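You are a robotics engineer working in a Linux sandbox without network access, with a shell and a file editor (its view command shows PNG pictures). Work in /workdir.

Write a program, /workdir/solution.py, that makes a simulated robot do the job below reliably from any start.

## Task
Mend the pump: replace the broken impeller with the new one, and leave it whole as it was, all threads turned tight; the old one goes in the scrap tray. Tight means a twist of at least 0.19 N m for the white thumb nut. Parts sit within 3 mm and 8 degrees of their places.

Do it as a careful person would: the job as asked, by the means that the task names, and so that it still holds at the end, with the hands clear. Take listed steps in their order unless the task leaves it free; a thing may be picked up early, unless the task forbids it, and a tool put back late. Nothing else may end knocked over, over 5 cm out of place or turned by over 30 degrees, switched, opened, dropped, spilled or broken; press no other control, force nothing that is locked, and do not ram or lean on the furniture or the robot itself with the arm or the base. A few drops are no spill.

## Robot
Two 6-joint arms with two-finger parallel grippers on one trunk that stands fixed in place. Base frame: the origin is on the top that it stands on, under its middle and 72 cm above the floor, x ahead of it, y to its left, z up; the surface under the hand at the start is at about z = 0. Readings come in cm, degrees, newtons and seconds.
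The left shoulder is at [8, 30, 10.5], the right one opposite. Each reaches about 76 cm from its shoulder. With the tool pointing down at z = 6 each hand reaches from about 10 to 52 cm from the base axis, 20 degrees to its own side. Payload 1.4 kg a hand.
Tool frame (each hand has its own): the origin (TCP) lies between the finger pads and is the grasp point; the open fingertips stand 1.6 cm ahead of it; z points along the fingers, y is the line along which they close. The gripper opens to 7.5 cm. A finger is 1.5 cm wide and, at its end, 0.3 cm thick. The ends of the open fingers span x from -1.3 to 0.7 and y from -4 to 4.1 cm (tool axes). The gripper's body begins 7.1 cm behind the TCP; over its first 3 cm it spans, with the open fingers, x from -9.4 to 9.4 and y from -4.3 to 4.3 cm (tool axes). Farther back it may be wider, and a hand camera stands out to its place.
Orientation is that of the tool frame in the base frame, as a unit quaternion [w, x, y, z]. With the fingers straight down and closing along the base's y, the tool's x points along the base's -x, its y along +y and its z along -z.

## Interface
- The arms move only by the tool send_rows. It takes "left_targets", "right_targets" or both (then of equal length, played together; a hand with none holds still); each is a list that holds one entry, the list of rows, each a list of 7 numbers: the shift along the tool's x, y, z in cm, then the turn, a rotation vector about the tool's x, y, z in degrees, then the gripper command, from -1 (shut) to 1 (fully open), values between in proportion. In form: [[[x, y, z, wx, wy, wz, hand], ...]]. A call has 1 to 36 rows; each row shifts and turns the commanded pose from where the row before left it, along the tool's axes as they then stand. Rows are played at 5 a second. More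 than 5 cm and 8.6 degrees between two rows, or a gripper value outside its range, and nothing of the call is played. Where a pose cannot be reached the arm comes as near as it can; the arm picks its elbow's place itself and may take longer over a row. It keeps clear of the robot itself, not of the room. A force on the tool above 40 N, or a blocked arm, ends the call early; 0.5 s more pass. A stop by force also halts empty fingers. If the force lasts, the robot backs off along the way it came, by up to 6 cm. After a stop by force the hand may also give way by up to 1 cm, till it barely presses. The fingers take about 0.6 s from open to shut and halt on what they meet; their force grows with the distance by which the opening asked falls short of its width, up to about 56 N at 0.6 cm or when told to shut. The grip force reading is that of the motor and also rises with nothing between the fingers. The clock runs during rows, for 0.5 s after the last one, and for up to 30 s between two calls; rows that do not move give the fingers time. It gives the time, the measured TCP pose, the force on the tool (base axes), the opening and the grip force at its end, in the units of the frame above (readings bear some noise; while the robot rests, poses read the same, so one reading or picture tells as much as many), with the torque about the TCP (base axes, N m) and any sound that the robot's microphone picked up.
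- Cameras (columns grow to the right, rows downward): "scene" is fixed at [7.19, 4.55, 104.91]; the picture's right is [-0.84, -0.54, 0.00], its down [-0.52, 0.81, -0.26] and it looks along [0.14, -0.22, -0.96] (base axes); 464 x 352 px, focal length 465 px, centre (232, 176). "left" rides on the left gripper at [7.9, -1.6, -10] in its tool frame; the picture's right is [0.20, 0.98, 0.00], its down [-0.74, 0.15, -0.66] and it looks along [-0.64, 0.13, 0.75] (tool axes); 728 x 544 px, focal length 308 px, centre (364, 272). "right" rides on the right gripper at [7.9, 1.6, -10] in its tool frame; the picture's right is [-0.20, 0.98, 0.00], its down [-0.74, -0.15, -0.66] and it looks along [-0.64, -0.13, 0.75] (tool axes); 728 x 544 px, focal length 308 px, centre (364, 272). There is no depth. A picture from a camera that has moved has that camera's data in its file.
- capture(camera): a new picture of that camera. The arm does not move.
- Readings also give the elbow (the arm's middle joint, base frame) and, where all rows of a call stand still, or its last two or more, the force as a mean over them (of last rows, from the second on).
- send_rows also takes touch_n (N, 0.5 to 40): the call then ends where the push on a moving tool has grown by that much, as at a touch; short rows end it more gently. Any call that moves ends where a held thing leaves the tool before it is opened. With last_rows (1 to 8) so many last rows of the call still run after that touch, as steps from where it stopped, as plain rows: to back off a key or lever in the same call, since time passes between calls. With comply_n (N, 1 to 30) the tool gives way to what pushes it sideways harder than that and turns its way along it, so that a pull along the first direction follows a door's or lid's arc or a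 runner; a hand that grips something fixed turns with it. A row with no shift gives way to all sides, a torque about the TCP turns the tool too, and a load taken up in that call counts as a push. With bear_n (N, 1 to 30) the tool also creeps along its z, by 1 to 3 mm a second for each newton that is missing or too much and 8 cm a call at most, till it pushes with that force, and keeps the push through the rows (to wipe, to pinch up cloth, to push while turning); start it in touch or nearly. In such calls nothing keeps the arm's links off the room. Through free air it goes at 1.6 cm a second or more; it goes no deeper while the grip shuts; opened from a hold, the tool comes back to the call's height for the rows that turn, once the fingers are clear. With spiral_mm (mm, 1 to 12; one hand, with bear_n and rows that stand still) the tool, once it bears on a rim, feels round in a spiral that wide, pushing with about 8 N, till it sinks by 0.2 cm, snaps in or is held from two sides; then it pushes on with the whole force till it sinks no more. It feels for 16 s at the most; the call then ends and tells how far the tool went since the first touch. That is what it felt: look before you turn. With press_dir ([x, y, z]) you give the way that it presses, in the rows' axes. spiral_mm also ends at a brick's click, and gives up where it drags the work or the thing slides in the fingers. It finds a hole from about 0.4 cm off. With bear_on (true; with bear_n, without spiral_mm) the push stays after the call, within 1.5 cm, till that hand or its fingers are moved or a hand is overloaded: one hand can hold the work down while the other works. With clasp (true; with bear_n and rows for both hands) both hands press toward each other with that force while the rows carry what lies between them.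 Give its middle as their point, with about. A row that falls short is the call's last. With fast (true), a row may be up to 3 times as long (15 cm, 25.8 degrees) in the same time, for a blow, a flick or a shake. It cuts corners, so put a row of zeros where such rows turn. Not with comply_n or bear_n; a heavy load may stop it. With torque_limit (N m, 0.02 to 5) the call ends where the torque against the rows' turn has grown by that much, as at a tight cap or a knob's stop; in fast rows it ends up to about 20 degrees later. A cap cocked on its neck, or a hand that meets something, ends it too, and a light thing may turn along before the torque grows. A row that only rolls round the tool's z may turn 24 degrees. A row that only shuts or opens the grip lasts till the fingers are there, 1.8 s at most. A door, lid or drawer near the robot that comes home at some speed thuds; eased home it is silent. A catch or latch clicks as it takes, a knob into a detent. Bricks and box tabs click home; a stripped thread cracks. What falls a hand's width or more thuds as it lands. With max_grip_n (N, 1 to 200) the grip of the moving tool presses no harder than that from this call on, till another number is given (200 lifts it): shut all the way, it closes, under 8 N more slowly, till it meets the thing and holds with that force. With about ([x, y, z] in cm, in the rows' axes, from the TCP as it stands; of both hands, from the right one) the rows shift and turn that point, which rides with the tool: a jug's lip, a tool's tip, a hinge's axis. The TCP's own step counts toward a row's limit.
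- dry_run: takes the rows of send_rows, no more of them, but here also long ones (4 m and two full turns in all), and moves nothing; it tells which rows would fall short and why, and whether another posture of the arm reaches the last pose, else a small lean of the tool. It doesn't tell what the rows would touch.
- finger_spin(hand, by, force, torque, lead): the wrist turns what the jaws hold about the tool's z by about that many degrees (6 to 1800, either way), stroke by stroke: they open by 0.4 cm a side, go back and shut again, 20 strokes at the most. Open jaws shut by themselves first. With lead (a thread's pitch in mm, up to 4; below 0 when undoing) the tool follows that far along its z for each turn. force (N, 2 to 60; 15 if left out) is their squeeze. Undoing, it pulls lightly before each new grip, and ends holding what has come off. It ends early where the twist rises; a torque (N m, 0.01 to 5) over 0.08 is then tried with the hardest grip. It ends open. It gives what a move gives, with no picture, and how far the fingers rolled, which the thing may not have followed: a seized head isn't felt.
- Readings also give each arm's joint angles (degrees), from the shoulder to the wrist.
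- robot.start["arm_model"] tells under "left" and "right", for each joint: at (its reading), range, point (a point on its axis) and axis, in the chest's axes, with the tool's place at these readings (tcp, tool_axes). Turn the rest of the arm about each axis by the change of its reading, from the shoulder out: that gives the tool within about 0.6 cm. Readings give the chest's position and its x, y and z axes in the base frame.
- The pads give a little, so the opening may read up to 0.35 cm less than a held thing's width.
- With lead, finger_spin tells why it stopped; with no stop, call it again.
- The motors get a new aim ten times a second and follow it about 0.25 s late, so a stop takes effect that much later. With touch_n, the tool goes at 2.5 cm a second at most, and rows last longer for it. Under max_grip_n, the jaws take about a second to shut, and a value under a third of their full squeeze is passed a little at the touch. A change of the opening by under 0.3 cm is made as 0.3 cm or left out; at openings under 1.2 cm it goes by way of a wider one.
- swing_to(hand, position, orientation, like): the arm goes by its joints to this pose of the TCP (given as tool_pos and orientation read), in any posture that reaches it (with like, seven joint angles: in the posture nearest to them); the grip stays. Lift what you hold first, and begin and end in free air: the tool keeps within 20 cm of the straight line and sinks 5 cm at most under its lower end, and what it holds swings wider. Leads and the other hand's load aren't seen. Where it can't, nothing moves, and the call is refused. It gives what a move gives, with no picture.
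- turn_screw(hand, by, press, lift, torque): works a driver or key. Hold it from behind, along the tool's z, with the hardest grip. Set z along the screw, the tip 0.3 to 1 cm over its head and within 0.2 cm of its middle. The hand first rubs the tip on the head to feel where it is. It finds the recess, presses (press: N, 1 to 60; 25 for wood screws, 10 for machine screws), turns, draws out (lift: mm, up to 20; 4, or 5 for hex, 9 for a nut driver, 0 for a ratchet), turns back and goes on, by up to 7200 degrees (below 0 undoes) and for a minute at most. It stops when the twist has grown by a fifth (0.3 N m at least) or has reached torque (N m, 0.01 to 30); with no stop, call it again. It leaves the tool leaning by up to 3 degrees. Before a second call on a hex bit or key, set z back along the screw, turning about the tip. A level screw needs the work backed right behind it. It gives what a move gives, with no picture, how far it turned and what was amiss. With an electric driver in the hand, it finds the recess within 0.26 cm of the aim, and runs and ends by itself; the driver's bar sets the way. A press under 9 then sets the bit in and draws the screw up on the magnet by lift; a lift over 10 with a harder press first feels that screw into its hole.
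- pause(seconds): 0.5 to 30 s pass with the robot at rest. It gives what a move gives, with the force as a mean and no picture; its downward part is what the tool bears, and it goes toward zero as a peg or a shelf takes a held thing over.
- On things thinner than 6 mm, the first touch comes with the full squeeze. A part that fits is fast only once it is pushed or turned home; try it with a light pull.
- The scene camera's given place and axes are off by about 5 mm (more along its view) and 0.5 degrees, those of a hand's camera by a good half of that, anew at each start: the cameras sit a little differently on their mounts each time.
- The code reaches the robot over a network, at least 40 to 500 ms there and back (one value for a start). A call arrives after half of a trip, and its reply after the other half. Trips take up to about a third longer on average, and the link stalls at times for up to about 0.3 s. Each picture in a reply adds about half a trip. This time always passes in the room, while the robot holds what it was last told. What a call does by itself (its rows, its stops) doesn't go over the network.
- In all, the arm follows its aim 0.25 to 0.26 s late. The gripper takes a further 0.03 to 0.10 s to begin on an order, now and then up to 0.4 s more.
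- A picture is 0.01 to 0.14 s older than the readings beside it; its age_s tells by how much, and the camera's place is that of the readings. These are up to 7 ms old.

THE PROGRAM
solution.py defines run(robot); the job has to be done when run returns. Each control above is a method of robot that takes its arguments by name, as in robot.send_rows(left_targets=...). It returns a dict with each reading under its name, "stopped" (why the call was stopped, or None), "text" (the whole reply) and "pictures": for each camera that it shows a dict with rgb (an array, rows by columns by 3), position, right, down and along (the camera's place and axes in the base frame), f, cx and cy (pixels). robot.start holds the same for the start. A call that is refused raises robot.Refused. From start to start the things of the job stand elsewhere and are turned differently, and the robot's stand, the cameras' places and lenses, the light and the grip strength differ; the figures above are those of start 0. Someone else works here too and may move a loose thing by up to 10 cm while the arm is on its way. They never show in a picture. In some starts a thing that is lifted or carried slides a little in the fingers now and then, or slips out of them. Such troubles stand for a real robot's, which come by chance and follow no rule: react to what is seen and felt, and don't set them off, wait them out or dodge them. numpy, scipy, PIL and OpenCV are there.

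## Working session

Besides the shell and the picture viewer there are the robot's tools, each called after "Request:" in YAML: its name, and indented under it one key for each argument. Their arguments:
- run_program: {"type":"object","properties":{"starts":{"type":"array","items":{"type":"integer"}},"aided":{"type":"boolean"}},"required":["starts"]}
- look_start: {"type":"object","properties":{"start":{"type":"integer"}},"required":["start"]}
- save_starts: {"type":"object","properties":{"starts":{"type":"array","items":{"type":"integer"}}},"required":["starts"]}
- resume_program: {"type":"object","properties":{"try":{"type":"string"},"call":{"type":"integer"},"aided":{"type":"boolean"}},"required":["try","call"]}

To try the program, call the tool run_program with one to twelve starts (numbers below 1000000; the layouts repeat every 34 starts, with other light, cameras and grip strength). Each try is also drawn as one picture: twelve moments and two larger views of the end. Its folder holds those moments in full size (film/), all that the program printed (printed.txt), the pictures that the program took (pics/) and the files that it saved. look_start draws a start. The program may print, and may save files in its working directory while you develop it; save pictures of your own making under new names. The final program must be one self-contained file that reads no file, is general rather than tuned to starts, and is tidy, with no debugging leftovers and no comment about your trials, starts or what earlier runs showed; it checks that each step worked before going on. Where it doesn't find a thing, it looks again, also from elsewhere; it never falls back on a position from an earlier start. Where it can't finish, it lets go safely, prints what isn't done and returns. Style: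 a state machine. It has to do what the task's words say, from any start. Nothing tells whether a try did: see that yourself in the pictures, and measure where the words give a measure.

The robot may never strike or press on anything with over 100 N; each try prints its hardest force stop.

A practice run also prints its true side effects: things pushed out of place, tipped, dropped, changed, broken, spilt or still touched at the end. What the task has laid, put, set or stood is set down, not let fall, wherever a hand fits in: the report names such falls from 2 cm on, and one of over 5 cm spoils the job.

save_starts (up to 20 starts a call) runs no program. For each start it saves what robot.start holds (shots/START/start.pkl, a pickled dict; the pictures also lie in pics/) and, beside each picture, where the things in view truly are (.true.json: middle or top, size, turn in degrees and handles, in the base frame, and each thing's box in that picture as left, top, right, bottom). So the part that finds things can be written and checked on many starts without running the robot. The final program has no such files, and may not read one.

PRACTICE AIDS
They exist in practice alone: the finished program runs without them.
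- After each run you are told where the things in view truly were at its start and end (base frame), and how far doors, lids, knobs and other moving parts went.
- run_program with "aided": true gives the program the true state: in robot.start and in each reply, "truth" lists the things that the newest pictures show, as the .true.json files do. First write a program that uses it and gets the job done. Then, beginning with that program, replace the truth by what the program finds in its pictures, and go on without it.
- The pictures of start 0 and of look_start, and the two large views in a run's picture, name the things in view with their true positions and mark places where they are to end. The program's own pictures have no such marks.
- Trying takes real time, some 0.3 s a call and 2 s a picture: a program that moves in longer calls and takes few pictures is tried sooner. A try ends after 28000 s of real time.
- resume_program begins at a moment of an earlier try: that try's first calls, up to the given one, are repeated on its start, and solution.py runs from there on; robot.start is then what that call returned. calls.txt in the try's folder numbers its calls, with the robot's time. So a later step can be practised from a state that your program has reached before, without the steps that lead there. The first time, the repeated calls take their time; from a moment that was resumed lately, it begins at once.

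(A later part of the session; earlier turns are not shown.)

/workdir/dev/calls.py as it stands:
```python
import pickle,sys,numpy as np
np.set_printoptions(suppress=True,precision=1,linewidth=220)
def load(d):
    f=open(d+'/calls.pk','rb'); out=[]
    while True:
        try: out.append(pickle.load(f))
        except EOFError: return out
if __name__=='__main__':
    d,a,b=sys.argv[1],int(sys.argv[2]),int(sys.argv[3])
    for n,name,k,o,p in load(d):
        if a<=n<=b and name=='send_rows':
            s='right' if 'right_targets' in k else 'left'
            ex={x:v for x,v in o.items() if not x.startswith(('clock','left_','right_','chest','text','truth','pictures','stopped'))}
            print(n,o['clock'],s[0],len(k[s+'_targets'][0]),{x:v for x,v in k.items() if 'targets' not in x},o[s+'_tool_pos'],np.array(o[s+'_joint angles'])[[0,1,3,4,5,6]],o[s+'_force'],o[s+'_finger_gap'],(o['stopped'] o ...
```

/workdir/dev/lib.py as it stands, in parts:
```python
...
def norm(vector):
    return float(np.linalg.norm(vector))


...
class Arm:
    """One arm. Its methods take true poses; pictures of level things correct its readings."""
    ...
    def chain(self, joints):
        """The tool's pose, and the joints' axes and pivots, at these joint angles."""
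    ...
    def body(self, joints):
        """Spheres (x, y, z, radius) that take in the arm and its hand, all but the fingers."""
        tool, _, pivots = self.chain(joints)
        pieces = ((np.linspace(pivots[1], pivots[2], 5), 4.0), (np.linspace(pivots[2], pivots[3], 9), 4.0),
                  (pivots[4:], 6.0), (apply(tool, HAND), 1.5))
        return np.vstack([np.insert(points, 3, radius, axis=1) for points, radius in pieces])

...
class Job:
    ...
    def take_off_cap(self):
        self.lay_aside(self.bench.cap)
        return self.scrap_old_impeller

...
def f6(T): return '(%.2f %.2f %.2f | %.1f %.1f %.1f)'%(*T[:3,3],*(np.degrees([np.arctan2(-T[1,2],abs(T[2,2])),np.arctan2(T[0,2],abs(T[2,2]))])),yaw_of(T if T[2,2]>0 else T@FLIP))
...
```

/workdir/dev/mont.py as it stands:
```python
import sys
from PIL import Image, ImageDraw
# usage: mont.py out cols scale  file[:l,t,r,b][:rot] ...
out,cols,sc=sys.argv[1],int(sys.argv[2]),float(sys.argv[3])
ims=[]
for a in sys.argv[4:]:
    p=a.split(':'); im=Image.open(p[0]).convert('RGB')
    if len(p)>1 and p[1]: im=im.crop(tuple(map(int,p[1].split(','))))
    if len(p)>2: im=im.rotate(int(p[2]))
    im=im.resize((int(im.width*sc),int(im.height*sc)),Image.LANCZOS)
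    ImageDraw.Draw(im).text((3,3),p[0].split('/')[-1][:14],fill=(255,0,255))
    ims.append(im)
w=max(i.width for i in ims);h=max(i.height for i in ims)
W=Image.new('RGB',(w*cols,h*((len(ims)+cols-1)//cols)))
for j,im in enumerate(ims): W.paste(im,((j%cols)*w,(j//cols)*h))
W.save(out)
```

```bash
cd /workdir && cat dev/show.py; python3 dev/mont.py /tmp/m.png 2 0.9 runs/022_start340/v154_pump.png runs/022_start361/v164_pump.png runs/022_start372/v176_pump.png runs/022_start60/v158_pump.png; grep -h "holding" runs/022_start*/log.txt | cut -c1-150; for s in 343 348 357 342 353 344 373; do grep -B2 -A2 holding runs/022_start$s/log.txt | cut -c1-230; done
```

```text
# show.py out file:shape ... draws the saved fit (P) on saved views
from lib import *
import sys,glob
B=Bench()
def shape(n):
    b=Bench()
    if n.startswith('pump'):
        for p in b.parts: p.fitted=False
        for ch in n[4:]:
            {'c':b.cover,'1':b.nuts[0],'2':b.nuts[1],'3':b.nuts[2],'k':b.cap,'i':b.new}[ch].fitted=True
        return b.pump_outline()
    return dict(nut=B.nuts[0].outline,cap=B.cap.outline,cover=B.cover.outline,new=B.new.outline,old=B.old.outline,blue=B.spares.outline,red=B.scrap.outline,none=Outline().ring('a',(0,0,0),0.01,1))[n]
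def pic(spec,sc=1):
    f,n,*box=spec.split(':'); f=sorted(glob.glob(f))[0]; v,d=loadv(f)
    im=draw(v,[(shape(n),d['P'])] if d['P'] is not None else [],sc if not box else 3)
    if box:
        h=int(box[0]); c=v.project(apply(d['P'],shape(n).middle)).astype(int); c=np.clip(c,h,v.size-h)*3
        im=im[c[1]-3*h:c[1]+3*h,c[0]-3*h:c[0]+3*h]; im=cv2.resize(im,(544,544),interpolation=cv2.INTER_AREA)
        im=np.pad(im,((0,0),(92,92),(0,0)))
    im=np.ascontiguousarray(im); cv2.putText(im,f.split('runs/')[-1],(5,15),0,0.5,(0,255,0),1); return im
if __name__=='__main__':
    ims=[pic(s) for s in sys.argv[2:]]; c=int(sys.argv[1])
    while len(ims)%c: ims.append(0*ims[0])
    save('/tmp/m.png',np.vstack([np.hstack(ims[i:i+c]) for i in range(0,len(ims),c)]))
  #176 holding (array([ 0.76,  0.17,  0.62, -7.03,  2.59, -2.67]), array([  5.7, -18.1,  18. ]), "_gap: 0.0\nright_finger_force: 41.5\nright_joint ang
  #172 holding (array([0.66, 0.36, 0.35, 8.68, 4.5 , 0.14]), array([ 4. ,  6.7, 18.2]), "_gap: 1.6\nright_finger_force: 52.7\nright_joint angles: [49.
  #170 holding (array([ -0.24,   0.34,   0.98, -11.3 ,   0.05,  -1.58]), array([-5. , 14.8, 15.8]), "ight_finger_force: 55.1\nright_joint angles: [44.
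  #170 holding (array([  0.78,   0.25,   0.92, -10.69,   0.77,   2.86]), array([ -5. , -14.7,  13.2]), "ight_finger_force: 42.3\nright_joint angles: [
  #178 holding (array([ 0.42, -0.06,  1.19,  9.51,  1.86,  2.03]), array([-1.2, 11.1, 14.8]), "\nright_finger_force: 56.1\nright_joint angles: [42.5, 
  #159 holding (array([ 0.47, -0.76,  0.64, -9.51,  0.06, -1.2 ]), array([-0.3, -8.7, 12.8]), "ight_finger_force: 38.9\nright_joint angles: [45.9, 34.
  #178 holding (array([ 0.19,  1.4 , -0.42, -4.7 ,  0.34,  1.01]), array([-12.8,  28.1,  23.1]), " 1.55\nright_finger_force: 58.1\nright_joint angles:
  #166 t=471.5 drawn (25.69 -6.74 9.96 | -0.6 -0.2 49.3) lag=[0. 0. 0.] F=[ 0.9  0.2 -0.2] Tz=0.01 gap=1.6 stopped in row 7 (right hand): the force on the tool changed by as muc  | body[26.7,-6.6,5.2]y-100t0 cap[26.7,-6.6,10.3]y-1
  #170 see pump 0.84 n=233 (25.86 -7.13 -0.57 | -1.6 -1.9 -100.7) | body[26.7,-6.6,5.2]y-100t0 cap[26.7,-6.6,10.3]y-100t0 bro[26.7,-6.7,8.0]y-100t0
  #172 holding (array([0.66, 0.36, 0.35, 8.68, 4.5 , 0.14]), array([ 4. ,  6.7, 18.2]), "_gap: 1.6\nright_finger_force: 52.7\nright_joint angles: [49.9, 2.4, 0.0, 102.6, 57.3, 90.1, -0.2]\nright_elbow: [7.99, -27.61, 36.88]\nleft 
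  #173 t=489.9 drawn (25.84 -6.72 12.20 | -0.0 -0.4 49.2) lag=[-0.13 -0.05  0.17] F=[ 0.7  0.9 -2.1] Tz=-0.01 gap=1.6  {'heard': 'pop'} | body[26.7,-6.6,5.2]y-100t0 cap[26.7,-6.6,12.5]y-100t0 bro[26.7,-6.7,8.0]y-100t0
  #178 see load 0.76 n=37 (25.64 -6.68 12.77 | 0.6 -0.1 -99.4) | body[26.7,-6.6,5.2]y-100t0 cap[26.7,-6.5,13.5]y-100t0 bro[26.7,-6.7,8.0]y-100t0
  #163 fingers (0.94, array([-0.29, -0.05, -0.25]))
  #168 see pump 0.72 n=240 (23.49 19.95 1.58 | 2.8 1.6 -26.4) | body[24.1,19.6,5.2]y-26t0 cap[24.1,19.6,10.3]y-16t0 bro[24.2,19.6,8.0]y-25t0
  #170 holding (array([  0.78,   0.25,   0.92, -10.69,   0.77,   2.86]), array([ -5. , -14.7,  13.2]), "ight_finger_force: 42.3\nright_joint angles: [68.9, 27.5, 0.0, 141.3, -74.1, 96.4, 96.0]\nright_elbow: [11.09, -16.81, 33.89]\
  #171 t=528.7 drawn (23.07 19.36 12.32 | -0.5 -0.7 -31.9) lag=[-0.25  0.16 -0.03] F=[-1.5  1.  -2.3] Tz=0.02 gap=1.54  {'heard': 'pop'} | body[24.2,19.7,5.2]y-26t0 cap[24.4,19.6,12.7]y-16t1 bro[24.2,19.7,8.0]y-25t0
  #176 see load 0.81 n=32 (23.10 19.15 13.03 | -0.3 -0.8 -25.6) | body[24.2,19.7,5.2]y-26t0 cap[24.4,19.4,13.7]y-16t1 bro[24.2,19.7,8.0]y-25t0
  #152 fingers (0.96, array([-0.14,  0.23,  0.01]))
  #157 see pump 0.75 n=205 (34.33 18.31 0.14 | 1.1 6.8 -114.6) | body[35.1,18.9,5.2]y-113t0 cap[35.1,18.9,10.3]y-113t0 bro[35.1,18.9,8.0]y-113t0
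  #159 holding (array([ 0.47, -0.76,  0.64, -9.51,  0.06, -1.2 ]), array([-0.3, -8.7, 12.8]), "ight_finger_force: 38.9\nright_joint angles: [45.9, 34.8, 0.0, 125.0, -60.0, 65.0, 91.1]\nright_elbow: [17.91, -17.71, 32.19]\nright jo
  #160 t=455.1 drawn (35.10 18.60 12.59 | -0.1 -0.6 -21.9) lag=[-0.32  0.08 -0.11] F=[-0.6  0.6 -1.9] Tz=-0.05 gap=1.58  {'heard': 'pop'} | body[35.1,18.9,5.2]y-113t0 cap[35.4,18.8,12.8]y-113t1 bro[35.1,18.9,8.0]y-113t0
  #165 see load 0.71 n=35 (35.12 18.61 12.92 | -0.2 -0.8 -114.5) | body[35.1,18.9,5.2]y-113t0 cap[35.4,18.8,13.7]y-113t1 bro[35.1,18.9,8.0]y-113t0
  #169 fingers (0.94, array([-0.26, -0.03,  0.19]))
  #174 see pump 0.71 n=241 (13.54 2.16 1.53 | 1.4 4.0 -85.9) | body[14.7,2.4,5.2]y-85t0 cap[14.7,2.4,10.3]y-86t0 bro[14.7,2.4,8.0]y-85t0
  #176 holding (array([ 0.76,  0.17,  0.62, -7.03,  2.59, -2.67]), array([  5.7, -18.1,  18. ]), "_gap: 0.0\nright_finger_force: 41.5\nright_joint angles: [40.3, 1.0, 0.0, 169.4, -62.3, 32.2, 76.4]\nright_elbow: [7.89, -28.41, 36.
  #177 t=508.1 drawn (15.46 1.71 12.46 | -0.9 -0.1 -71.9) lag=[-0.05  0.21  0.01] F=[ 0.   0.6 -2.2] Tz=-0.01 gap=1.53  {'heard': 'pop'} | body[14.7,2.4,5.2]y-85t0 cap[14.8,2.2,12.7]y-86t1 bro[14.7,2.4,8.0]y-85t0
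  #182 see load 0.85 n=34 (15.32 1.88 13.05 | -0.2 -0.2 -86.4) | body[14.7,2.4,5.2]y-85t0 cap[14.8,2.3,13.7]y-86t0 bro[14.7,2.4,8.0]y-85t0
  #172 t=470.9 drawn (25.44 -11.77 10.00 | 0.1 0.4 43.3) lag=[0. 0. 0.] F=[ 1.3  2.1 -0.1] Tz=-0.04 gap=1.56 stopped in row 7 (right hand): the force on the tool changed by as muc  | body[26.9,-11.5,5.2]y-80t0 cap[26.9,-11.5,10.3]
  #176 see pump 0.84 n=229 (26.34 -11.58 0.63 | -0.8 -0.3 -79.8) | body[26.9,-11.5,5.2]y-80t0 cap[26.9,-11.5,10.3]y-80t0 bro[26.9,-11.5,8.0]y-80t0
  #178 holding (array([ 0.42, -0.06,  1.19,  9.51,  1.86,  2.03]), array([-1.2, 11.1, 14.8]), "\nright_finger_force: 56.1\nright_joint angles: [42.5, -6.4, 0.0, 110.9, 56.8, 89.7, 1.1]\nright_elbow: [5.31, -30.6, 36.71]\nleft join
  #179 t=488.9 drawn (25.73 -11.79 12.36 | 0.7 -0.4 43.1) lag=[-0.2  -0.11  0.01] F=[ 0.6  0.2 -1.2] Tz=0.01 gap=1.56  {'heard': 'pop'} | body[26.9,-11.6,5.2]y-80t0 cap[27.1,-11.5,12.7]y-80t1 bro[26.9,-11.6,8.0]y-80t0
  #185 see load 0.77 n=31 (25.76 -11.67 13.09 | 0.2 -1.0 -79.5) | body[26.9,-11.6,5.2]y-80t0 cap[27.2,-11.5,13.8]y-80t1 bro[26.9,-11.6,8.0]y-80t0
  #164 t=476.4 drawn (22.25 -14.00 10.12 | 0.0 -0.0 44.4) lag=[0. 0. 0.] F=[ 0.3 -0.6  1.3] Tz=0.04 gap=1.57 stopped in row 7 (right hand): the force on the tool changed by as muc {'heard': 'pop'} | body[23.1,-13.9,5.2]y-133t0 cap
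  #168 see pump 0.74 n=212 (22.08 -14.37 0.76 | -1.1 0.6 -131.8) | body[23.1,-13.9,5.2]y-133t0 cap[23.1,-13.9,10.4]y-133t0 bro[23.1,-13.9,8.0]y-133t0
  #170 holding (array([ -0.24,   0.34,   0.98, -11.3 ,   0.05,  -1.58]), array([-5. , 14.8, 15.8]), "ight_finger_force: 55.1\nright_joint angles: [44.4, -14.7, 0.0, 118.0, 59.2, 89.2, -0.4]\nright_elbow: [2.59, -33.3, 36.01]\nleft
  #171 t=495.6 drawn (22.49 -13.89 12.24 | 0.4 -0.6 44.3) lag=[-0.22 -0.12  0.2 ] F=[-1.2 -1.  -0.9] Tz=0.03 gap=1.57   | body[23.1,-13.9,5.2]y-133t0 cap[23.3,-13.7,12.6]y-132t1 bro[23.1,-13.9,8.0]y-133t0
take_off_cap: the left arm was stopped: stopped in row 20 (left hand): the arm was blocked; the commanded pose is now the measured one
```

View /tmp/m.png

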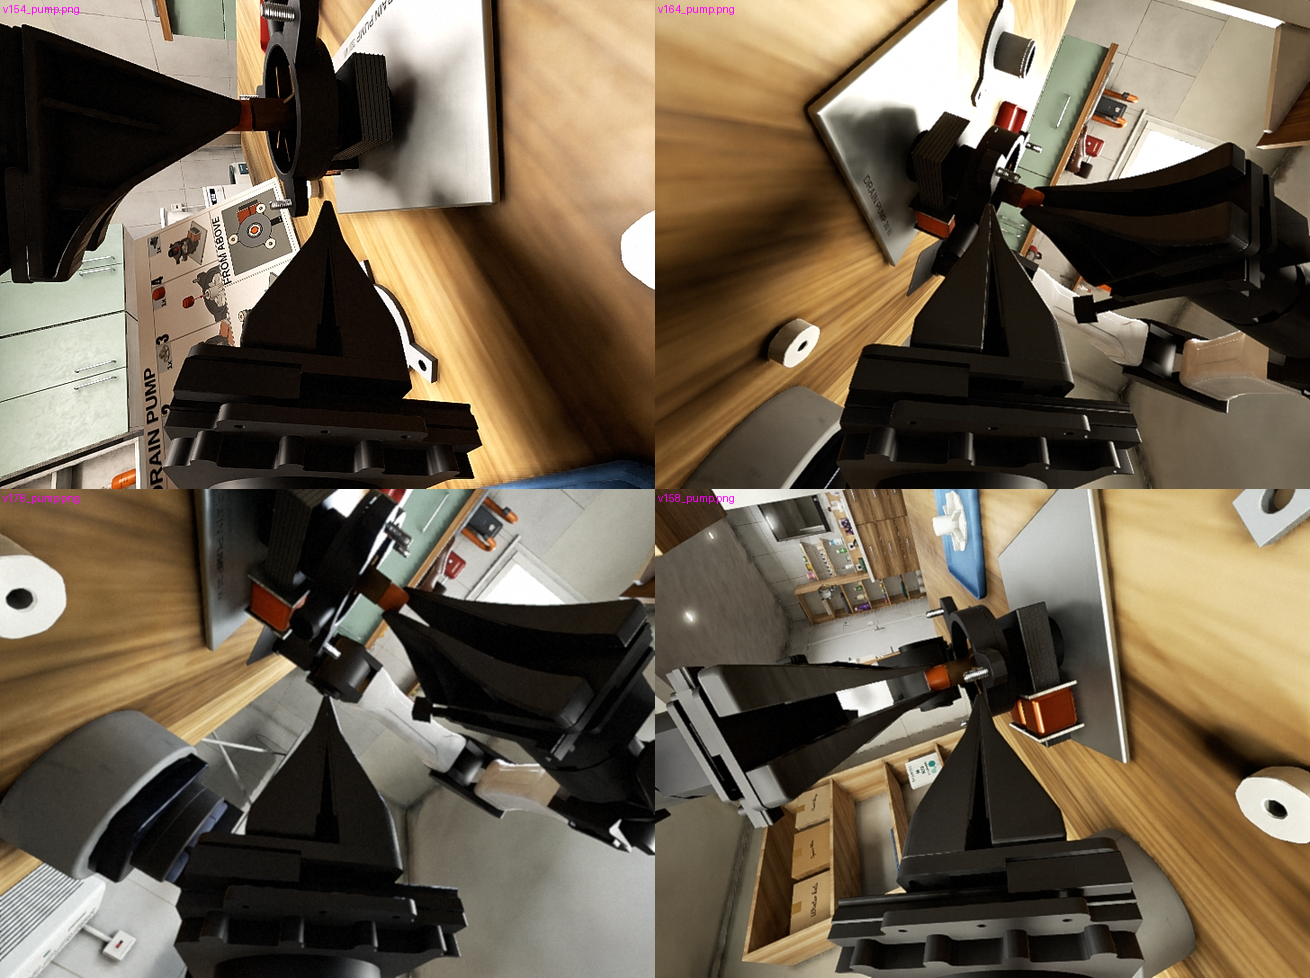

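```bash
cd /workdir && python3 dev/calls.py runs/022_start344 164 182 | cut -c1-230; echo; awk '/== take_off_cap/{f=1} f{print; n++} n>12{exit}' runs/022_start373/log.txt | cut -c1-260; grep -n "shelf\|scene leaflet" runs/022_start344/log.txt runs/022_start373/log.txt | cut -c1-200; ls runs/022_start344 | head -30; ls runs/022_start344/film
```

```text
164 476.4 r 16 {'touch_n': 14} [22.63, -13.33, 12.12] [ 44.5 -14.6 117.6  59.6  89.1  -0.5] [0.3, -0.6, 1.3] 1.57 stopped in row 7 (right hand): the force on the tool changed {"right joints allow a turn about the tool's z of": [13
165 477.6 r 3 {} [22.67, -13.35, 12.04] [ 44.4 -14.7 117.9  59.3  89.1  -0.4] [1.3, 1.3, 7.2] 1.57  {"right joints allow a turn about the tool's z of": [130.0, -120.0]}
166 480.6 l 10 {} [23.28, 12.43, 13.34] [ 44.9 -51.3 148.9  24.1  89.3   0.6] [1.4, -1.3, 0.1] 3.28  {"left joints allow a turn about the tool's z of": [130.0, -120.0]}
167 484.7 l 16 {'fast': True} [18.87, -5.68, 11.45] [ 81.5  -8.4 159.4 -44.9 101.  -85.5] [1.3, -0.2, -0.2] 0.0  {"left joints allow a turn about the tool's z of": [30.0, -210.0]}
169 487.2 l 6 {} [20.34, -10.03, 10.45] [ 79.9   5.3 151.1 -51.4  99.7 -85.6] [-0.9, 3.4, 1.6] 0.0  {"left joints allow a turn about the tool's z of": [30.0, -200.0]}
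170 490.3 l 12 {'bear_n': 20, 'press_dir': [0.008, -0.951, 0.308], 'bear_on': True} [20.7, -11.16, 9.67] [ 80.   22.4 152.6 -82.1 100.5 -86.8] [-5.0, 14.8, 15.8] 0.0  {"left joints allow a turn about the tool's z of": [30.0, -200.
171 495.6 r 23 {'touch_n': 33} [22.85, -13.24, 14.24] [ 44.4 -14.5 112.8  63.6  89.2  -0.4] [-1.2, -1.0, -0.9] 1.57  {"right joints allow a turn about the tool's z of": [130.0, -120.0]}
172 497.3 l 5 {} [20.89, -11.47, 9.81] [ 80.   22.2 151.7 -80.9 100.9 -86.8] [-6.4, 15.7, 11.5] 0.0  {"left joints allow a turn about the tool's z of": [30.0, -200.0]}
173 501.2 l 14 {'fast': True} [24.38, 11.22, 12.14] [ 50.2 -38.6 142.9  25.9  96.8  -1.7] [1.0, -1.7, 1.3] 7.48  {"left joints allow a turn about the tool's z of": [120.0, -130.0]}
174 504.9 l 15 {'fast': True} [19.15, 16.28, 14.4] [ 49.6  -1.6 103.7  85.4  94.9   4. ] [-2.3, 2.3, -1.7] 7.48  {"left joints allow a turn about the tool's z of": [90.0, -90.0]}
175 509.4 l 24 {} [30.8, 22.76, 13.41] [ 24.6 -41.5 142.6  27.  102.6  -1.7] [-0.4, -0.2, 0.2] 7.48 stopped in row 20 (left hand): the arm was blocked; the comm {"left joints allow a turn about the tool's z of": [120.0, -130.0], '
176 511.1 r 5 {'touch_n': 20} [23.09, -13.07, 15.27] [ 44.2 -14.3 110.4  65.   89.2  -0.5] [-0.6, 0.0, -2.2] 1.57  {"right joints allow a turn about the tool's z of": [130.0, -120.0], 'stops so far': 1}
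177 512.0 l 1 {} [30.8, 22.75, 13.44] [ 24.6 -41.6 142.6  27.  102.5  -1.7] [-0.2, -0.6, -1.0] 7.48  {"left joints allow a turn about the tool's z of": [120.0, -130.0], 'stops so far': 1}
178 513.0 l 18 {'fast': True} [30.43, 23.07, 12.55] [ 23.7 -40.  142.2  29.  101.5  -2.2] [-0.7, 1.1, -3.4] 7.48 stopped in row 2 (left hand): the arm was blocked (forearm o {"left joints allow a turn about the tool's z of": [120.
179 514.3 r 3 {'touch_n': 20} [23.12, -13.05, 15.27] [ 44.2 -14.3 110.4  65.   89.2  -0.5] [-1.2, -1.4, -1.1] 1.57  {"right joints allow a turn about the tool's z of": [130.0, -120.0], 'the left forearm leant on something, up to 9
180 515.2 l 1 {} [30.46, 22.88, 13.08] [ 24.3 -41.2 142.3  28.5 101.9  -2.1] [0.5, 0.3, 1.6] 7.48  {"left joints allow a turn about the tool's z of": [120.0, -130.0], 'hardest press of base, trunk or arm so far': '35 N', 'stops so
181 516.2 l 18 {'fast': True} [30.3, 23.35, 11.77] [ 22.6 -38.8 142.3  29.6 100.3  -3. ] [-8.4, -0.5, -2.8] 7.48 stopped in row 2 (left hand): the arm was blocked (forearm o {"left joints allow a turn about the tool's z of": [120.
182 517.5 r 3 {'touch_n': 20} [23.12, -13.02, 15.28] [ 44.3 -14.3 110.4  64.9  89.2  -0.5] [0.1, -0.1, -0.1] 1.57  {"right joints allow a turn about the tool's z of": [130.0, -120.0], 'the left forearm leant on something, up to 5 

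== take_off_cap #139 t=419.5
  #142 see pump 0.83 n=206 (37.06 -16.08 0.09 | -0.1 0.3 -84.2) | body[35.8,-16.0,5.2]y-85t0 cap[35.8,-16.0,10.3]y-85t0 bro[35.8,-16.1,8.0]y-85t0
  #144 see pump 0.81 n=194 (37.12 -15.96 0.08 | 0.1 0.1 -84.2) | body[35.8,-16.0,5.2]y-85t0 cap[35.8,-16.0,10.3]y-85t0 bro[35.8,-16.1,8.0]y-85t0
  #147 t=433.1 shut (37.20 -16.02 10.04 | -0.3 -0.4 24.1) lag=[-0.13 -0.05 -0.26] F=[2.9 1.2 1.4] Tz=0.01 gap=1.53   | body[35.8,-16.0,5.2]y-85t0 cap[35.8,-16.0,10.3]y-85t0 bro[35.8,-16.1,8.0]y-85t0
  #148 t=435.2 drawn (37.23 -16.07 10.07 | -0.3 -0.4 24.0) lag=[0. 0. 0.] F=[3.6 2.3 1.3] Tz=-0.08 gap=1.53 stopped in row 7 (right hand): the force on the tool changed by as muc  | body[35.8,-16.0,5.2]y-85t0 cap[35.8,-16.0,10.3]y-84t0 bro[35.8,-16.1,8.0]y-85t
  #154 fingers (0.96, array([ 0.11,  0.08, -0.15]))
take_off_cap: the left arm was stopped: stopped in row 3 (left hand): the arm was blocked (forearm on something outside); the commanded pose is now the measured one
== back_off #159 t=436.5
== put_in_order #163 t=465.4
== take_off_cap #163 t=465.4
  #167 see pump 0.87 n=205 (36.34 -16.31 0.07 | -0.3 0.2 -83.8) | body[35.0,-16.1,5.2]y-84t0 cap[35.0,-16.1,10.3]y-84t0 bro[34.9,-16.1,8.0]y-84t0
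  #169 see pump 0.86 n=191 (36.37 -16.22 0.09 | -0.1 0.0 -83.9) | body[35.0,-16.1,5.2]y-84t0 cap[35.0,-16.1,10.3]y-84t0 bro[34.9,-16.1,8.0]y-84t0
  #175 t=488.8 shut (36.46 -16.14 9.86 | 0.1 -0.2 24.3) lag=[-0.96 -0.3  -0.22] F=[-0.4  0.1 -0.2] Tz=0.01 gap=1.53  {'hardest press of base, trunk or arm so far': '44 N', 'stops so far': 2} | body[35.0,-16.1,5.2]y-84t0 cap[35.0,-16.1,10.3]y-84t0 bro[34.9,-16.
runs/022_start344/log.txt:11:  #1 scene leaflet [(0.72, '(49.06 -16.08 -0.14 | 0.4 0.0 3.9)')]
runs/022_start373/log.txt:11:  #1 scene leaflet [(0.72, '(46.23 -13.04 -0.05 | -0.1 -0.1 -5.4)')]
calls.pk
calls.txt
film
film.png
log.txt
pics
printed.txt
solution.py
state_000_survey.pk
state_001_get_ready.pk
state_011_fetch_spare.pk
state_011_put_in_order.pk
state_036_take_off_nut.pk
state_072_take_off_nut.pk
state_105_take_off_nut.pk
state_138_take_off_cover.pk
state_138_take_off_nut.pk
state_155_take_off_cap.pk
state_175_back_off.pk
state_177_put_in_order.pk
state_178_back_off.pk
state_180_put_in_order.pk
state_181_back_off.pk
state_183_put_in_order.pk
state_184_back_off.pk
state_186_put_in_order.pk
state_187_back_off.pk
state_189_put_in_order.pk
state_190_back_off.pk
state_192_put_in_order.pk
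00_0s.png
01_28s.png
02_53s.png
03_81s.png
04_115s.png
05_152s.png
06_189s.png
07_236s.png
08_299s.png
09_379s.png
10_469s.png
11_556s.png
```

```bash
cd /workdir && for s in 343 348; do grep -A14 "== take_off_cap" runs/020_start$s/log.txt | head -16 | cut -c1-250; done; grep -h "'pop'" runs/0{14,15,16,17,18,19,20,21}*/log.txt | cut -c1-170
```

```text
== take_off_cap #147 t=442.2
  #150 see pump 0.91 n=220 (25.53 -7.03 0.06 | -0.2 0.1 -98.1) | body[26.5,-6.8,5.2]y-99t0 cap[26.5,-6.8,10.3]y-99t0 bro[26.5,-6.9,8.0]y-99t0
  #152 see pump 0.89 n=209 (25.45 -7.01 0.05 | -0.2 0.2 -98.0) | body[26.5,-6.8,5.2]y-99t0 cap[26.5,-6.8,10.3]y-99t0 bro[26.5,-6.9,8.0]y-99t0
  #155 t=454.5 shut (25.48 -7.08 9.92 | -0.1 0.2 50.0) lag=[ 0.31  0.14 -0.21] F=[-1.9 -2.1  0.2] Tz=0.03 gap=1.6   | body[26.5,-6.8,5.2]y-99t0 cap[26.5,-6.8,10.3]y-99t0 bro[26.5,-6.9,8.0]y-99t0
  #156 t=456.9 drawn (25.01 -7.52 10.31 | -1.2 0.9 50.1) lag=[0.46 0.56 0.74] F=[ -2.2  -2.4 -19.2] Tz=0.03 gap=1.6   | body[25.9,-7.4,5.4]y-98t1 cap[26.0,-7.4,10.5]y-98t2 bro[26.0,-7.4,8.2]y-98t1
take_off_cap: the cap does not come out
== back_off #158 t=460.0
== put_in_order #160 t=462.4
== take_off_cap #160 t=462.4
  #163 see pump 0.89 n=218 (24.82 -7.54 0.03 | -0.0 0.1 -97.2) | body[25.8,-7.4,5.2]y-98t0 cap[25.8,-7.4,10.3]y-98t0 bro[25.8,-7.4,8.0]y-98t0
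  #165 see pump 0.90 n=209 (24.69 -7.52 0.07 | -0.1 0.2 -97.0) | body[25.8,-7.4,5.2]y-98t0 cap[25.8,-7.4,10.3]y-98t0 bro[25.8,-7.4,8.0]y-98t0
  #169 t=473.6 shut (24.74 -7.66 9.76 | -0.3 -0.1 49.9) lag=[ 0.21  0.19 -0.18] F=[1.9 1.5 3.3] Tz=0.03 gap=1.6   | body[25.8,-7.4,5.2]y-98t0 cap[25.8,-7.4,10.3]y-98t0 bro[25.8,-7.4,8.0]y-98t0
  #170 t=476.2 drawn (24.30 -7.96 10.26 | -1.0 1.1 50.0) lag=[0.42 0.47 0.82] F=[  0.6  -0.2 -20.3] Tz=-0.05 gap=1.6   | body[25.2,-7.8,5.5]y-97t1 cap[25.2,-7.8,10.6]y-98t1 bro[25.2,-7.8,8.3]y-96t1
take_off_cap: the cap does not come out
== back_off #172 t=479.4
== put_in_order #174 t=481.7
== take_off_cap #171 t=520.1
  #174 see pump 0.82 n=215 (22.78 19.24 0.08 | 0.2 0.3 -25.7) | body[24.1,19.5,5.2]y-26t0 cap[24.1,19.5,10.3]y-26t0 bro[24.1,19.5,8.0]y-26t0
  #176 see pump 0.83 n=199 (22.83 19.25 0.05 | 0.2 0.1 -25.7) | body[24.1,19.5,5.2]y-26t0 cap[24.1,19.5,10.3]y-26t0 bro[24.1,19.5,8.0]y-26t0
  #179 t=535.8 shut (22.87 19.24 9.91 | 0.2 -0.2 -32.8) lag=[-0.06  0.1  -0.04] F=[-1.6  1.3  0.7] Tz=-0.02 gap=1.56   | body[24.1,19.5,5.2]y-26t0 cap[24.1,19.5,10.3]y-26t0 bro[24.1,19.5,8.0]y-26t0
  #180 t=538.3 drawn (22.30 19.60 10.37 | 1.1 1.4 -32.6) lag=[ 0.56 -0.38  0.68] F=[ -3.1   1.8 -21.1] Tz=-0.05 gap=1.56   | body[23.3,20.0,5.5]y-25t3 cap[23.5,19.9,10.7]y-25t2 bro[23.4,19.9,8.4]y-25t3
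take_off_cap: the cap does not come out
== back_off #182 t=542.0
== put_in_order #184 t=545.0
== take_off_cap #184 t=545.0
  #187 see pump 0.84 n=214 (21.74 19.74 0.05 | 0.0 0.3 -24.5) | body[23.0,20.0,5.2]y-25t0 cap[23.0,20.0,10.3]y-24t0 bro[23.1,20.0,8.0]y-25t0
  #189 see pump 0.84 n=215 (21.70 19.70 0.09 | 0.0 0.3 -24.6) | body[23.0,20.0,5.2]y-25t0 cap[23.0,20.0,10.3]y-24t0 bro[23.1,20.0,8.0]y-25t0
  #191 see pump 0.87 n=196 (21.70 19.75 0.07 | 0.0 0.2 -24.6) | body[23.0,20.0,5.2]y-25t0 cap[23.0,20.0,10.3]y-24t0 bro[23.1,20.0,8.0]y-25t0
  #193 t=559.4 shut (21.75 19.81 10.07 | 0.3 -0.1 -32.8) lag=[-0.05 -0.05  0.03] F=[2.5 0.7 2.1] Tz=-0.07 gap=1.56   | body[23.0,20.0,5.2]y-25t0 cap[23.0,20.0,10.3]y-24t0 bro[23.1,20.0,8.0]y-25t0
  #194 t=561.7 drawn (21.31 20.05 10.52 | 0.9 1.2 -32.6) lag=[ 0.42 -0.31  0.55] F=[ -1.    0.7 -20.2] Tz=-0.02 gap=1.56   | body[22.3,20.4,5.5]y-24t2 cap[22.5,20.3,10.6]y-23t2 bro[22.5,20.3,8.3]y-24t2
take_off_cap: the cap does not come out
== back_off #196 t=565.5
  #149 t=416.5 drawn (15.63 1.85 11.01 | -0.6 0.2 -71.4) lag=[0.04 0.2  0.09] F=[-0.3 -0.1 -1.8] Tz=-0.01 gap=1.54  {'heard': 'pop'} | body[14.9,2.2,5.2]y-85t0 cap[15.0,2
  #152 t=517.3 drawn (32.43 -6.55 11.09 | 0.5 -0.0 41.7) lag=[-0.16 -0.14  0.11] F=[ 0.3  1.6 -0.9] Tz=-0.02 gap=1.58  {'heard': 'pop'} | body[32.4,-6.5,5.2]y-49t0 cap[32
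  #150 t=422.3 drawn (15.57 1.99 10.94 | -0.5 -0.1 -71.2) lag=[0.12 0.06 0.19] F=[ 0.2 -0.3 -2.4] Tz=0.03 gap=1.54  {'heard': 'pop'} | body[14.9,2.2,5.2]y-85t0 cap[15.0,2
  #162 t=530.1 drawn (29.71 -13.95 11.06 | 0.4 -0.2 34.3) lag=[-0.28 -0.06  0.06] F=[-0.3 -0.9 -1.6] Tz=0.01 gap=1.52  {'heard': 'pop'} | body[29.8,-14.3,5.2]y-126t0 cap[
  #136 t=411.5 drawn (23.46 19.10 10.96 | -0.2 -0.8 -32.2) lag=[-0.12 -0.04  0.16] F=[ 0.9 -2.  -0.3] Tz=0.03 gap=1.58  {'heard': 'pop'} | body[24.1,19.6,5.2]y-26t0 cap[2
  #160 t=454.3 drawn (22.31 -16.51 11.00 | 0.2 -0.5 40.1) lag=[-0.23 -0.04  0.09] F=[ 0.1  0.7 -1.9] Tz=0.01 gap=1.54  {'heard': 'pop'} | body[21.7,-16.1,5.2]y-35t0 cap[2
  #232 t=588.8 drawn (21.28 -4.96 10.83 | 0.3 -0.2 59.2) lag=[0.   0.09 0.24] F=[-0.5  0.7 -2.6] Tz=-0.03 gap=1.54  {'heard': 'pop'} | body[20.1,-4.3,5.2]y-51t0 cap[20.1,
  #254 t=663.3 drawn (17.88 21.67 10.93 | -0.1 -0.7 -34.7) lag=[-0.32  0.11  0.07] F=[-0.1  0.5 -2. ] Tz=-0.01 gap=1.54  {'heard': 'pop'} | body[18.9,22.0,5.2]y-19t0 cap[grep: runs/014*/log.txt: No such file or directory
grep: runs/016*/log.txt: No such file or directory
grep: runs/021*/log.txt: No such file or directory
```

```bash
cd /workdir && python3 dev/calls.py runs/022_start373 148 160 | cut -c1-200; python3 - <<'E'
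import sys; sys.path.insert(0,'dev')
from calls import load
for n,name,k,o,p in load('runs/022_start344'):
    if n in (175,178,179,181,182): print(n,o['stopped'],{a:b for a,b in o.items() if not a.startswith(('right','chest','truth','stopped'))})
E
python3 dev/mont.py /tmp/m.png 2 1.0 runs/022_start344/film/10_469s.png runs/022_start344/film/11_556s.png runs/022_start344/film/00_0s.png runs/022_start344/film/05_152s.png; ls runs/022_start344/pics | head
```

```text
148 435.2 r 17 {'touch_n': 14} [35.68, -16.69, 11.5] [24.2 10.2 94.8 63.2 89.3 -3.1] [3.6, 2.3, 1.3] 1.53 stopped in row 7 (right hand): the force on the tool changed {"right joints allow a turn about
149 436.5 r 3 {} [35.64, -16.63, 11.48] [24.3 10.1 95.1 62.9 89.3 -3.1] [4.3, 0.6, 2.6] 1.53  {"right joints allow a turn about the tool's z of": [120.0, -120.0]}
150 437.6 l 1 {} [30.51, 30.22, 12.54] [ -0.5 -49.5 148.8  24.8  90.1   0.5] [0.4, 0.9, -0.2] 7.51  {"left joints allow a turn about the tool's z of": [130.0, -120.0]}
151 440.5 l 11 {} [21.8, 11.2, 12.61] [ 49.5 -49.4 148.5  24.9  89.5   0.3] [-1.7, -0.3, -1.5] 7.51  {"left joints allow a turn about the tool's z of": [130.0, -130.0]}
152 443.2 l 10 {} [16.74, 16.7, 15.02] [ 50.5 -12.7 110.1  82.1  89.4   0.1] [-1.1, 0.8, -2.5] 7.51  {"left joints allow a turn about the tool's z of": [130.0, -130.0]}
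153 445.7 l 9 {} [21.02, 11.44, 15.08] [50.7  2.1 96.5 80.9 89.5  0.1] [-2.7, 2.6, -2.0] 7.51  {"left joints allow a turn about the tool's z of": [120.0, -120.0]}
155 448.8 l 9 {} [16.96, 16.74, 14.92] [ 50.  -12.3 110.   82.   89.6   0.1] [1.0, -2.5, 1.6] 7.51  {"left joints allow a turn about the tool's z of": [130.0, -130.0]}
156 453.1 l 18 {} [30.33, 30.05, 12.28] [  0.  -49.5 148.9  25.2  90.3   0.2] [-0.3, 1.0, 0.3] 7.51  {"left joints allow a turn about the tool's z of": [130.0, -120.0]}
157 456.0 l 11 {} [21.6, 11.15, 12.31] [ 50.5 -49.1 148.8  25.   90.4   0.8] [-0.3, 1.7, -1.8] 7.51  {"left joints allow a turn about the tool's z of": [130.0, -120.0]}
158 460.2 l 16 {'fast': True} [34.05, -6.1, 10.45] [ 35.3  14.7 128.6 -27.2  52.8  67.4] [1.1, -1.9, -0.2] 0.0 stopped in row 14 (left hand): the arm was blocked (forearm  {"left joints allow a turn a
159 461.4 l 13 {'fast': True} [34.2, -6.42, 11.08] [ 35.4  14.8 128.5 -28.7  52.6  69.8] [0.0, -2.2, 1.9] 0.0 stopped in row 3 (left hand): the arm was blocked (forearm o {"left joints allow a turn ab
160 462.9 r 9 {'touch_n': 20} [34.89, -16.83, 11.51] [24.4 10.2 94.7 65.  88.9 -3.1] [3.4, 1.1, 0.1] 1.53 stopped in row 4 (right hand): the force on the tool changed {"right joints allow a turn about
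175 stopped in row 20 (left hand): the arm was blocked; the commanded pose is now the measured one {'clock': 509.4, 'left_tool_pos': [30.8, 22.76, 13.41], 'left_orientation': [0.446, 0.157, 0.881, 0.01], 'left_force': [-0.4, -0.2, 0.2], 'left_wrist_torque': [0.01, -0.02, 0.03], 'left_finger_gap': 7.48, 'left_finger_force': 0.0, 'left_joint angles': [24.6, -41.5, 0.0, 142.6, 27.0, 102.6, -1.7], 'left_elbow': [-8.09, 36.5, 30.3], "left joints allow a turn about the tool's z of": [120.0, -130.0], 'the left forearm leant on something, up to 29 N': '', 'stops so far': 1}
178 stopped in row 2 (left hand): the arm was blocked (forearm on something outside); the commanded pose is now the measured one {'clock': 513.0, 'left_tool_pos': [30.43, 23.07, 12.55], 'left_orientation': [0.421, 0.162, 0.892, 0.013], 'left_force': [-0.7, 1.1, -3.4], 'left_wrist_torque': [0.02, 0.06, 0.02], 'left_finger_gap': 7.48, 'left_finger_force': 0.1, 'left_joint angles': [23.7, -40.0, 0.0, 142.2, 29.0, 101.5, -2.2], 'left_elbow': [-7.69, 35.99, 30.7], "left joints allow a turn about the tool's z of": [120.0, -130.0], 'the left forearm leant on something, up to 45 N': '', 'hardest press of base, trunk or arm so far': '35 N', 'stops so far': 2}
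179 None {'clock': 514.3, 'left_tool_pos': [30.45, 22.89, 13.08], 'left_orientation': [0.434, 0.162, 0.886, 0.011], 'left_force': [1.9, 0.3, 1.1], 'left_mean force': [1.2, -0.17, 1.67], 'left_wrist_torque': [0.01, 0.07, -0.04], 'left_finger_gap': 7.48, 'left_finger_force': 0.0, 'left_joint angles': [24.3, -41.2, 0.0, 142.3, 28.5, 101.9, -2.1], 'left_elbow': [-7.99, 36.29, 30.39], 'the left forearm leant on something, up to 9 N': '', 'hardest press of base, trunk or arm so far': '35 N', 'stops so far': 2}
181 stopped in row 2 (left hand): the arm was blocked (forearm on something outside); the commanded pose is now the measured one {'clock': 516.2, 'left_tool_pos': [30.3, 23.35, 11.77], 'left_orientation': [0.405, 0.168, 0.899, 0.013], 'left_force': [-8.4, -0.5, -2.8], 'left_wrist_torque': [0.03, -0.14, 0.02], 'left_finger_gap': 7.48, 'left_finger_force': 0.0, 'left_joint angles': [22.6, -38.8, 0.0, 142.3, 29.6, 100.3, -3.0], 'left_elbow': [-7.41, 35.6, 31.09], "left joints allow a turn about the tool's z of": [120.0, -130.0], 'the left forearm leant on something, up to 61 N': '', 'hardest press of base, trunk or arm so far': '56 N', 'stops so far': 3}
182 None {'clock': 517.5, 'left_tool_pos': [30.27, 23.0, 12.81], 'left_orientation': [0.425, 0.169, 0.889, 0.012], 'left_force': [1.4, 0.5, 0.6], 'left_mean force': [1.22, 0.34, 0.93], 'left_wrist_torque': [0.04, 0.1, -0.05], 'left_finger_gap': 7.48, 'left_finger_force': 0.0, 'left_joint angles': [24.0, -40.9, 0.0, 142.2, 29.2, 101.3, -2.8], 'left_elbow': [-8.0, 36.19, 30.41], 'the left forearm leant on something, up to 5 N': '', 'hardest press of base, trunk or arm so far': '56 N', 'stops so far': 3}
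000_left.json
000_left.png
000_right.json
000_right.png
000_scene.json
000_scene.png
001_scene.json
001_scene.png
006_right.json
006_right.png
```

View /workdir/runs/022_start344/film.png

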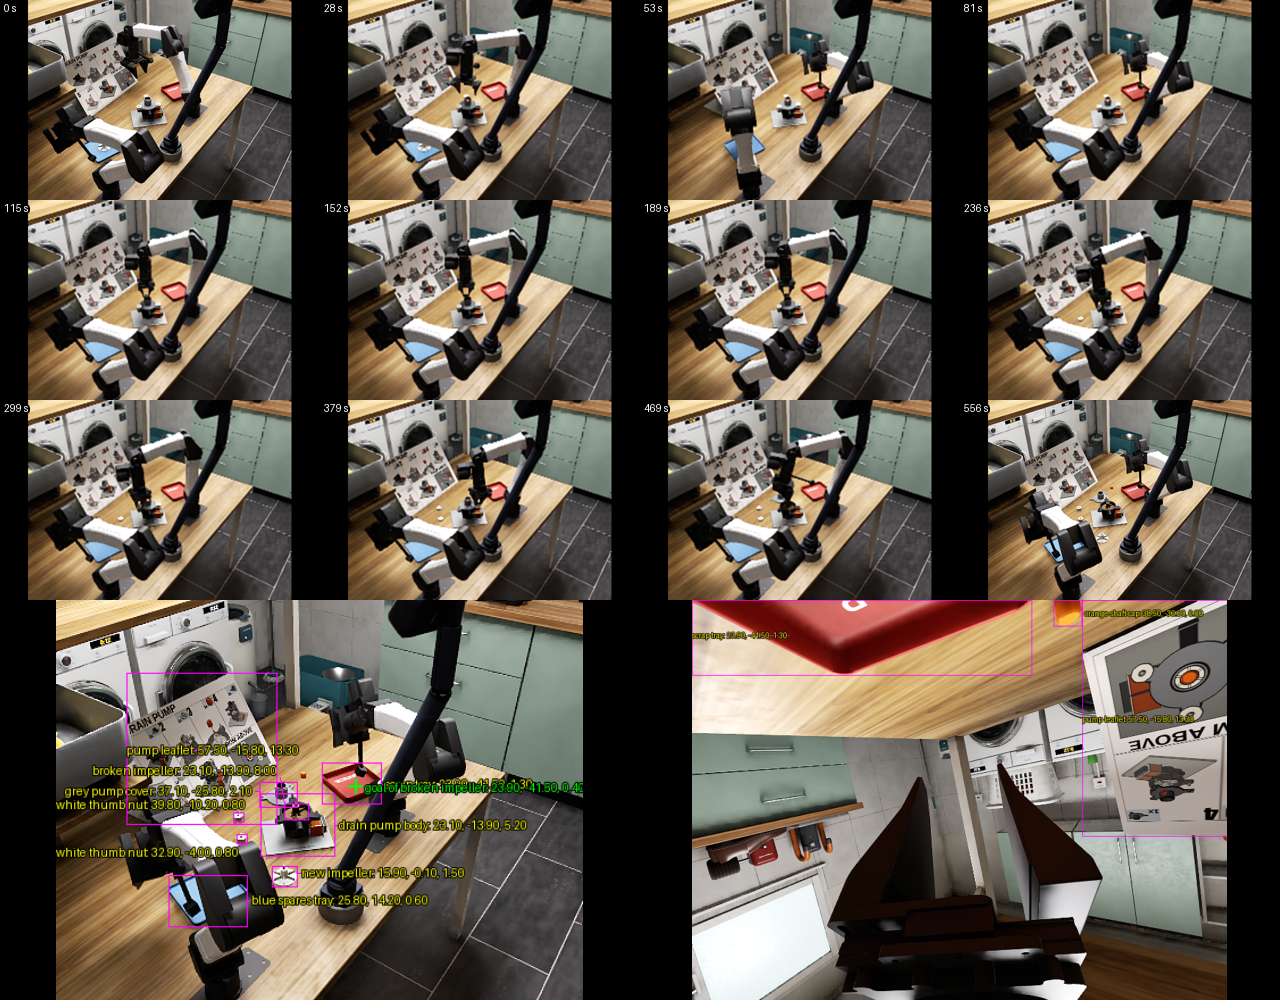

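```bash
cd /workdir && cat > dev/t30.py <<'E'
from lib import *
import lib,pickle,base64,zlib,io,sys,glob
from calls import load
class U(pickle.Unpickler):
    def find_class(s,m,n): return getattr(lib,n) if m=='sol' else super().find_class(m,n)
def job(f): return U(open(sorted(glob.glob(f))[-1],'rb')).load()[0]
if __name__=='__main__':
  for s,ns in ((344,(175,178,181)),(373,(158,159))):
    J=job(f'runs/022_start{s}/state_*take_off_cap.pk'); a=J.workers[1].arm; print('shelf',J.bench.shelf,'leaflet',f6(J.bench.leaflet))
    for n,name,k,o,p in load(f'runs/022_start{s}'):
        if n in ns:
            j=np.array(o['left_joint angles'])[list(Arm.JOINTS)]; T,ax,pv=a.chain(j); b=a.body(j)
            d=np.linalg.norm(np.maximum(J.bench.shelf-b[:,:3],0),axis=1)-b[:,3]
            print(n,j,'\n',pv[2:],T[:3,3],'closest',d.min(),d.argmin(),b[d.argmin()])
E
python3 dev/t30.py; python3 - <<'E'
import json
for s in (344,373):
    print(open(f'/workdir/runs/022_start{s}/printed.txt').read()[-1500:])
E
```

```text
shelf [26.5 24.  33. ] leaflet (49.06 -16.08 0.00 | -0.0 0.0 3.9)
175 [ 24.6 -41.5 142.6  27.  102.6  -1.7] 
 [[-8.1 36.4 30.3]
 [14.8 25.9 31.4]
 [22.3 22.5 30. ]
 [22.9 23.1 24.7]] [30.8 22.8 13.4] closest -0.6659499518774208 14 [22.3 22.5 30.   6. ]
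178 [ 23.7 -40.  142.2  29.  101.5  -2.2] 
 [[-7.7 36.  30.7]
 [15.4 25.9 31.4]
 [22.9 22.6 29.5]
 [23.1 23.2 24.3]] [30.4 23.1 12.5] closest -0.7785594291405706 14 [22.9 22.6 29.5  6. ]
181 [ 22.6 -38.8 142.3  29.6 100.3  -3. ] 
 [[-7.4 35.6 31.1]
 [15.9 25.9 31.2]
 [23.3 22.8 29. ]
 [23.4 23.4 23.8]] [30.3 23.3 11.8] closest -0.7814828610046085 14 [23.3 22.8 29.   6. ]
shelf [23.7 23.5 33. ] leaflet (46.23 -13.04 0.00 | 0.0 0.0 -5.4)
158 [ 35.3  14.7 128.6 -27.2  52.8  67.4] 
 [[13.1 25.  36. ]
 [29.  13.7 20. ]
 [35.8  8.9 20.3]
 [35.2  6.7 15.5]] [34.  -6.1 10.5] closest 2.1474388789340546 8 [19.1 20.8 30.   4. ]
159 [ 35.4  14.8 128.5 -28.7  52.6  69.8] 
 [[13.1 24.9 36. ]
 [29.  13.7 20. ]
 [35.8  8.8 20.5]
 [35.3  6.5 15.7]] [34.1 -6.4 11.1] closest 2.1595496626469446 8 [19.1 20.7 30.   4. ]
take_off_cap: the left arm was stopped: stopped in row 20 (left hand): the arm was blocked; the commanded pose is now the measured one
put_in_order: the left arm was stopped: stopped in row 2 (left hand): the arm was blocked (forearm on something outside); the commanded pose is now the measured one
put_in_order: the left arm was stopped: stopped in row 2 (left hand): the arm was blocked (forearm on something outside); the commanded pose is now the measured one
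put_in_order: the left arm was stopped: stopped in row 2 (left hand): the arm was blocked (forearm on something outside); the commanded pose is now the measured one
put_in_order: the left arm was stopped: stopped in row 2 (left hand): the arm was blocked (forearm on something outside); the commanded pose is now the measured one
put_in_order: the left arm was stopped: stopped in row 2 (left hand): the arm was blocked (forearm on something outside); the commanded pose is now the measured one
put_in_order: the left arm was stopped: stopped in row 2 (left hand): the arm was blocked (forearm on something outside); the commanded pose is now the measured one
Stopped at take_off_cap. Not done: thumb nut 1, thumb nut 2, thumb nut 3, cover, cap, old impeller, new impeller.

take_off_cap: the left arm was stopped: stopped in row 3 (left hand): the arm was blocked (forearm on something outside); the commanded pose is now the measured one
take_off_cap: the left arm was stopped: stopped in row 14 (left hand): the arm was blocked (forearm on something outside); the commanded pose is now the measured one
take_off_cap: the left arm was stopped: stopped in row 14 (left hand): the arm was blocked (forearm on something outside); the commanded pose is now the measured one
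fit_cover: the cover does not go home
screw_on_nut: thumb nut 1 does not get tight
screw_on_nut: the thumb nut 2 is out of reach
screw_on_nut: the thumb nut 2 is out of reach
screw_on_nut: the thumb nut 2 is out of reach
screw_on_nut: the thumb nut 2 is out of reach
screw_on_nut: the thumb nut 2 is out of reach
screw_on_nut: the thumb nut 2 is out of reach
screw_on_nut: the thumb nut 2 is out of reach
Stopped at screw_on_nut. Not done: thumb nut 2, thumb nut 3.
```

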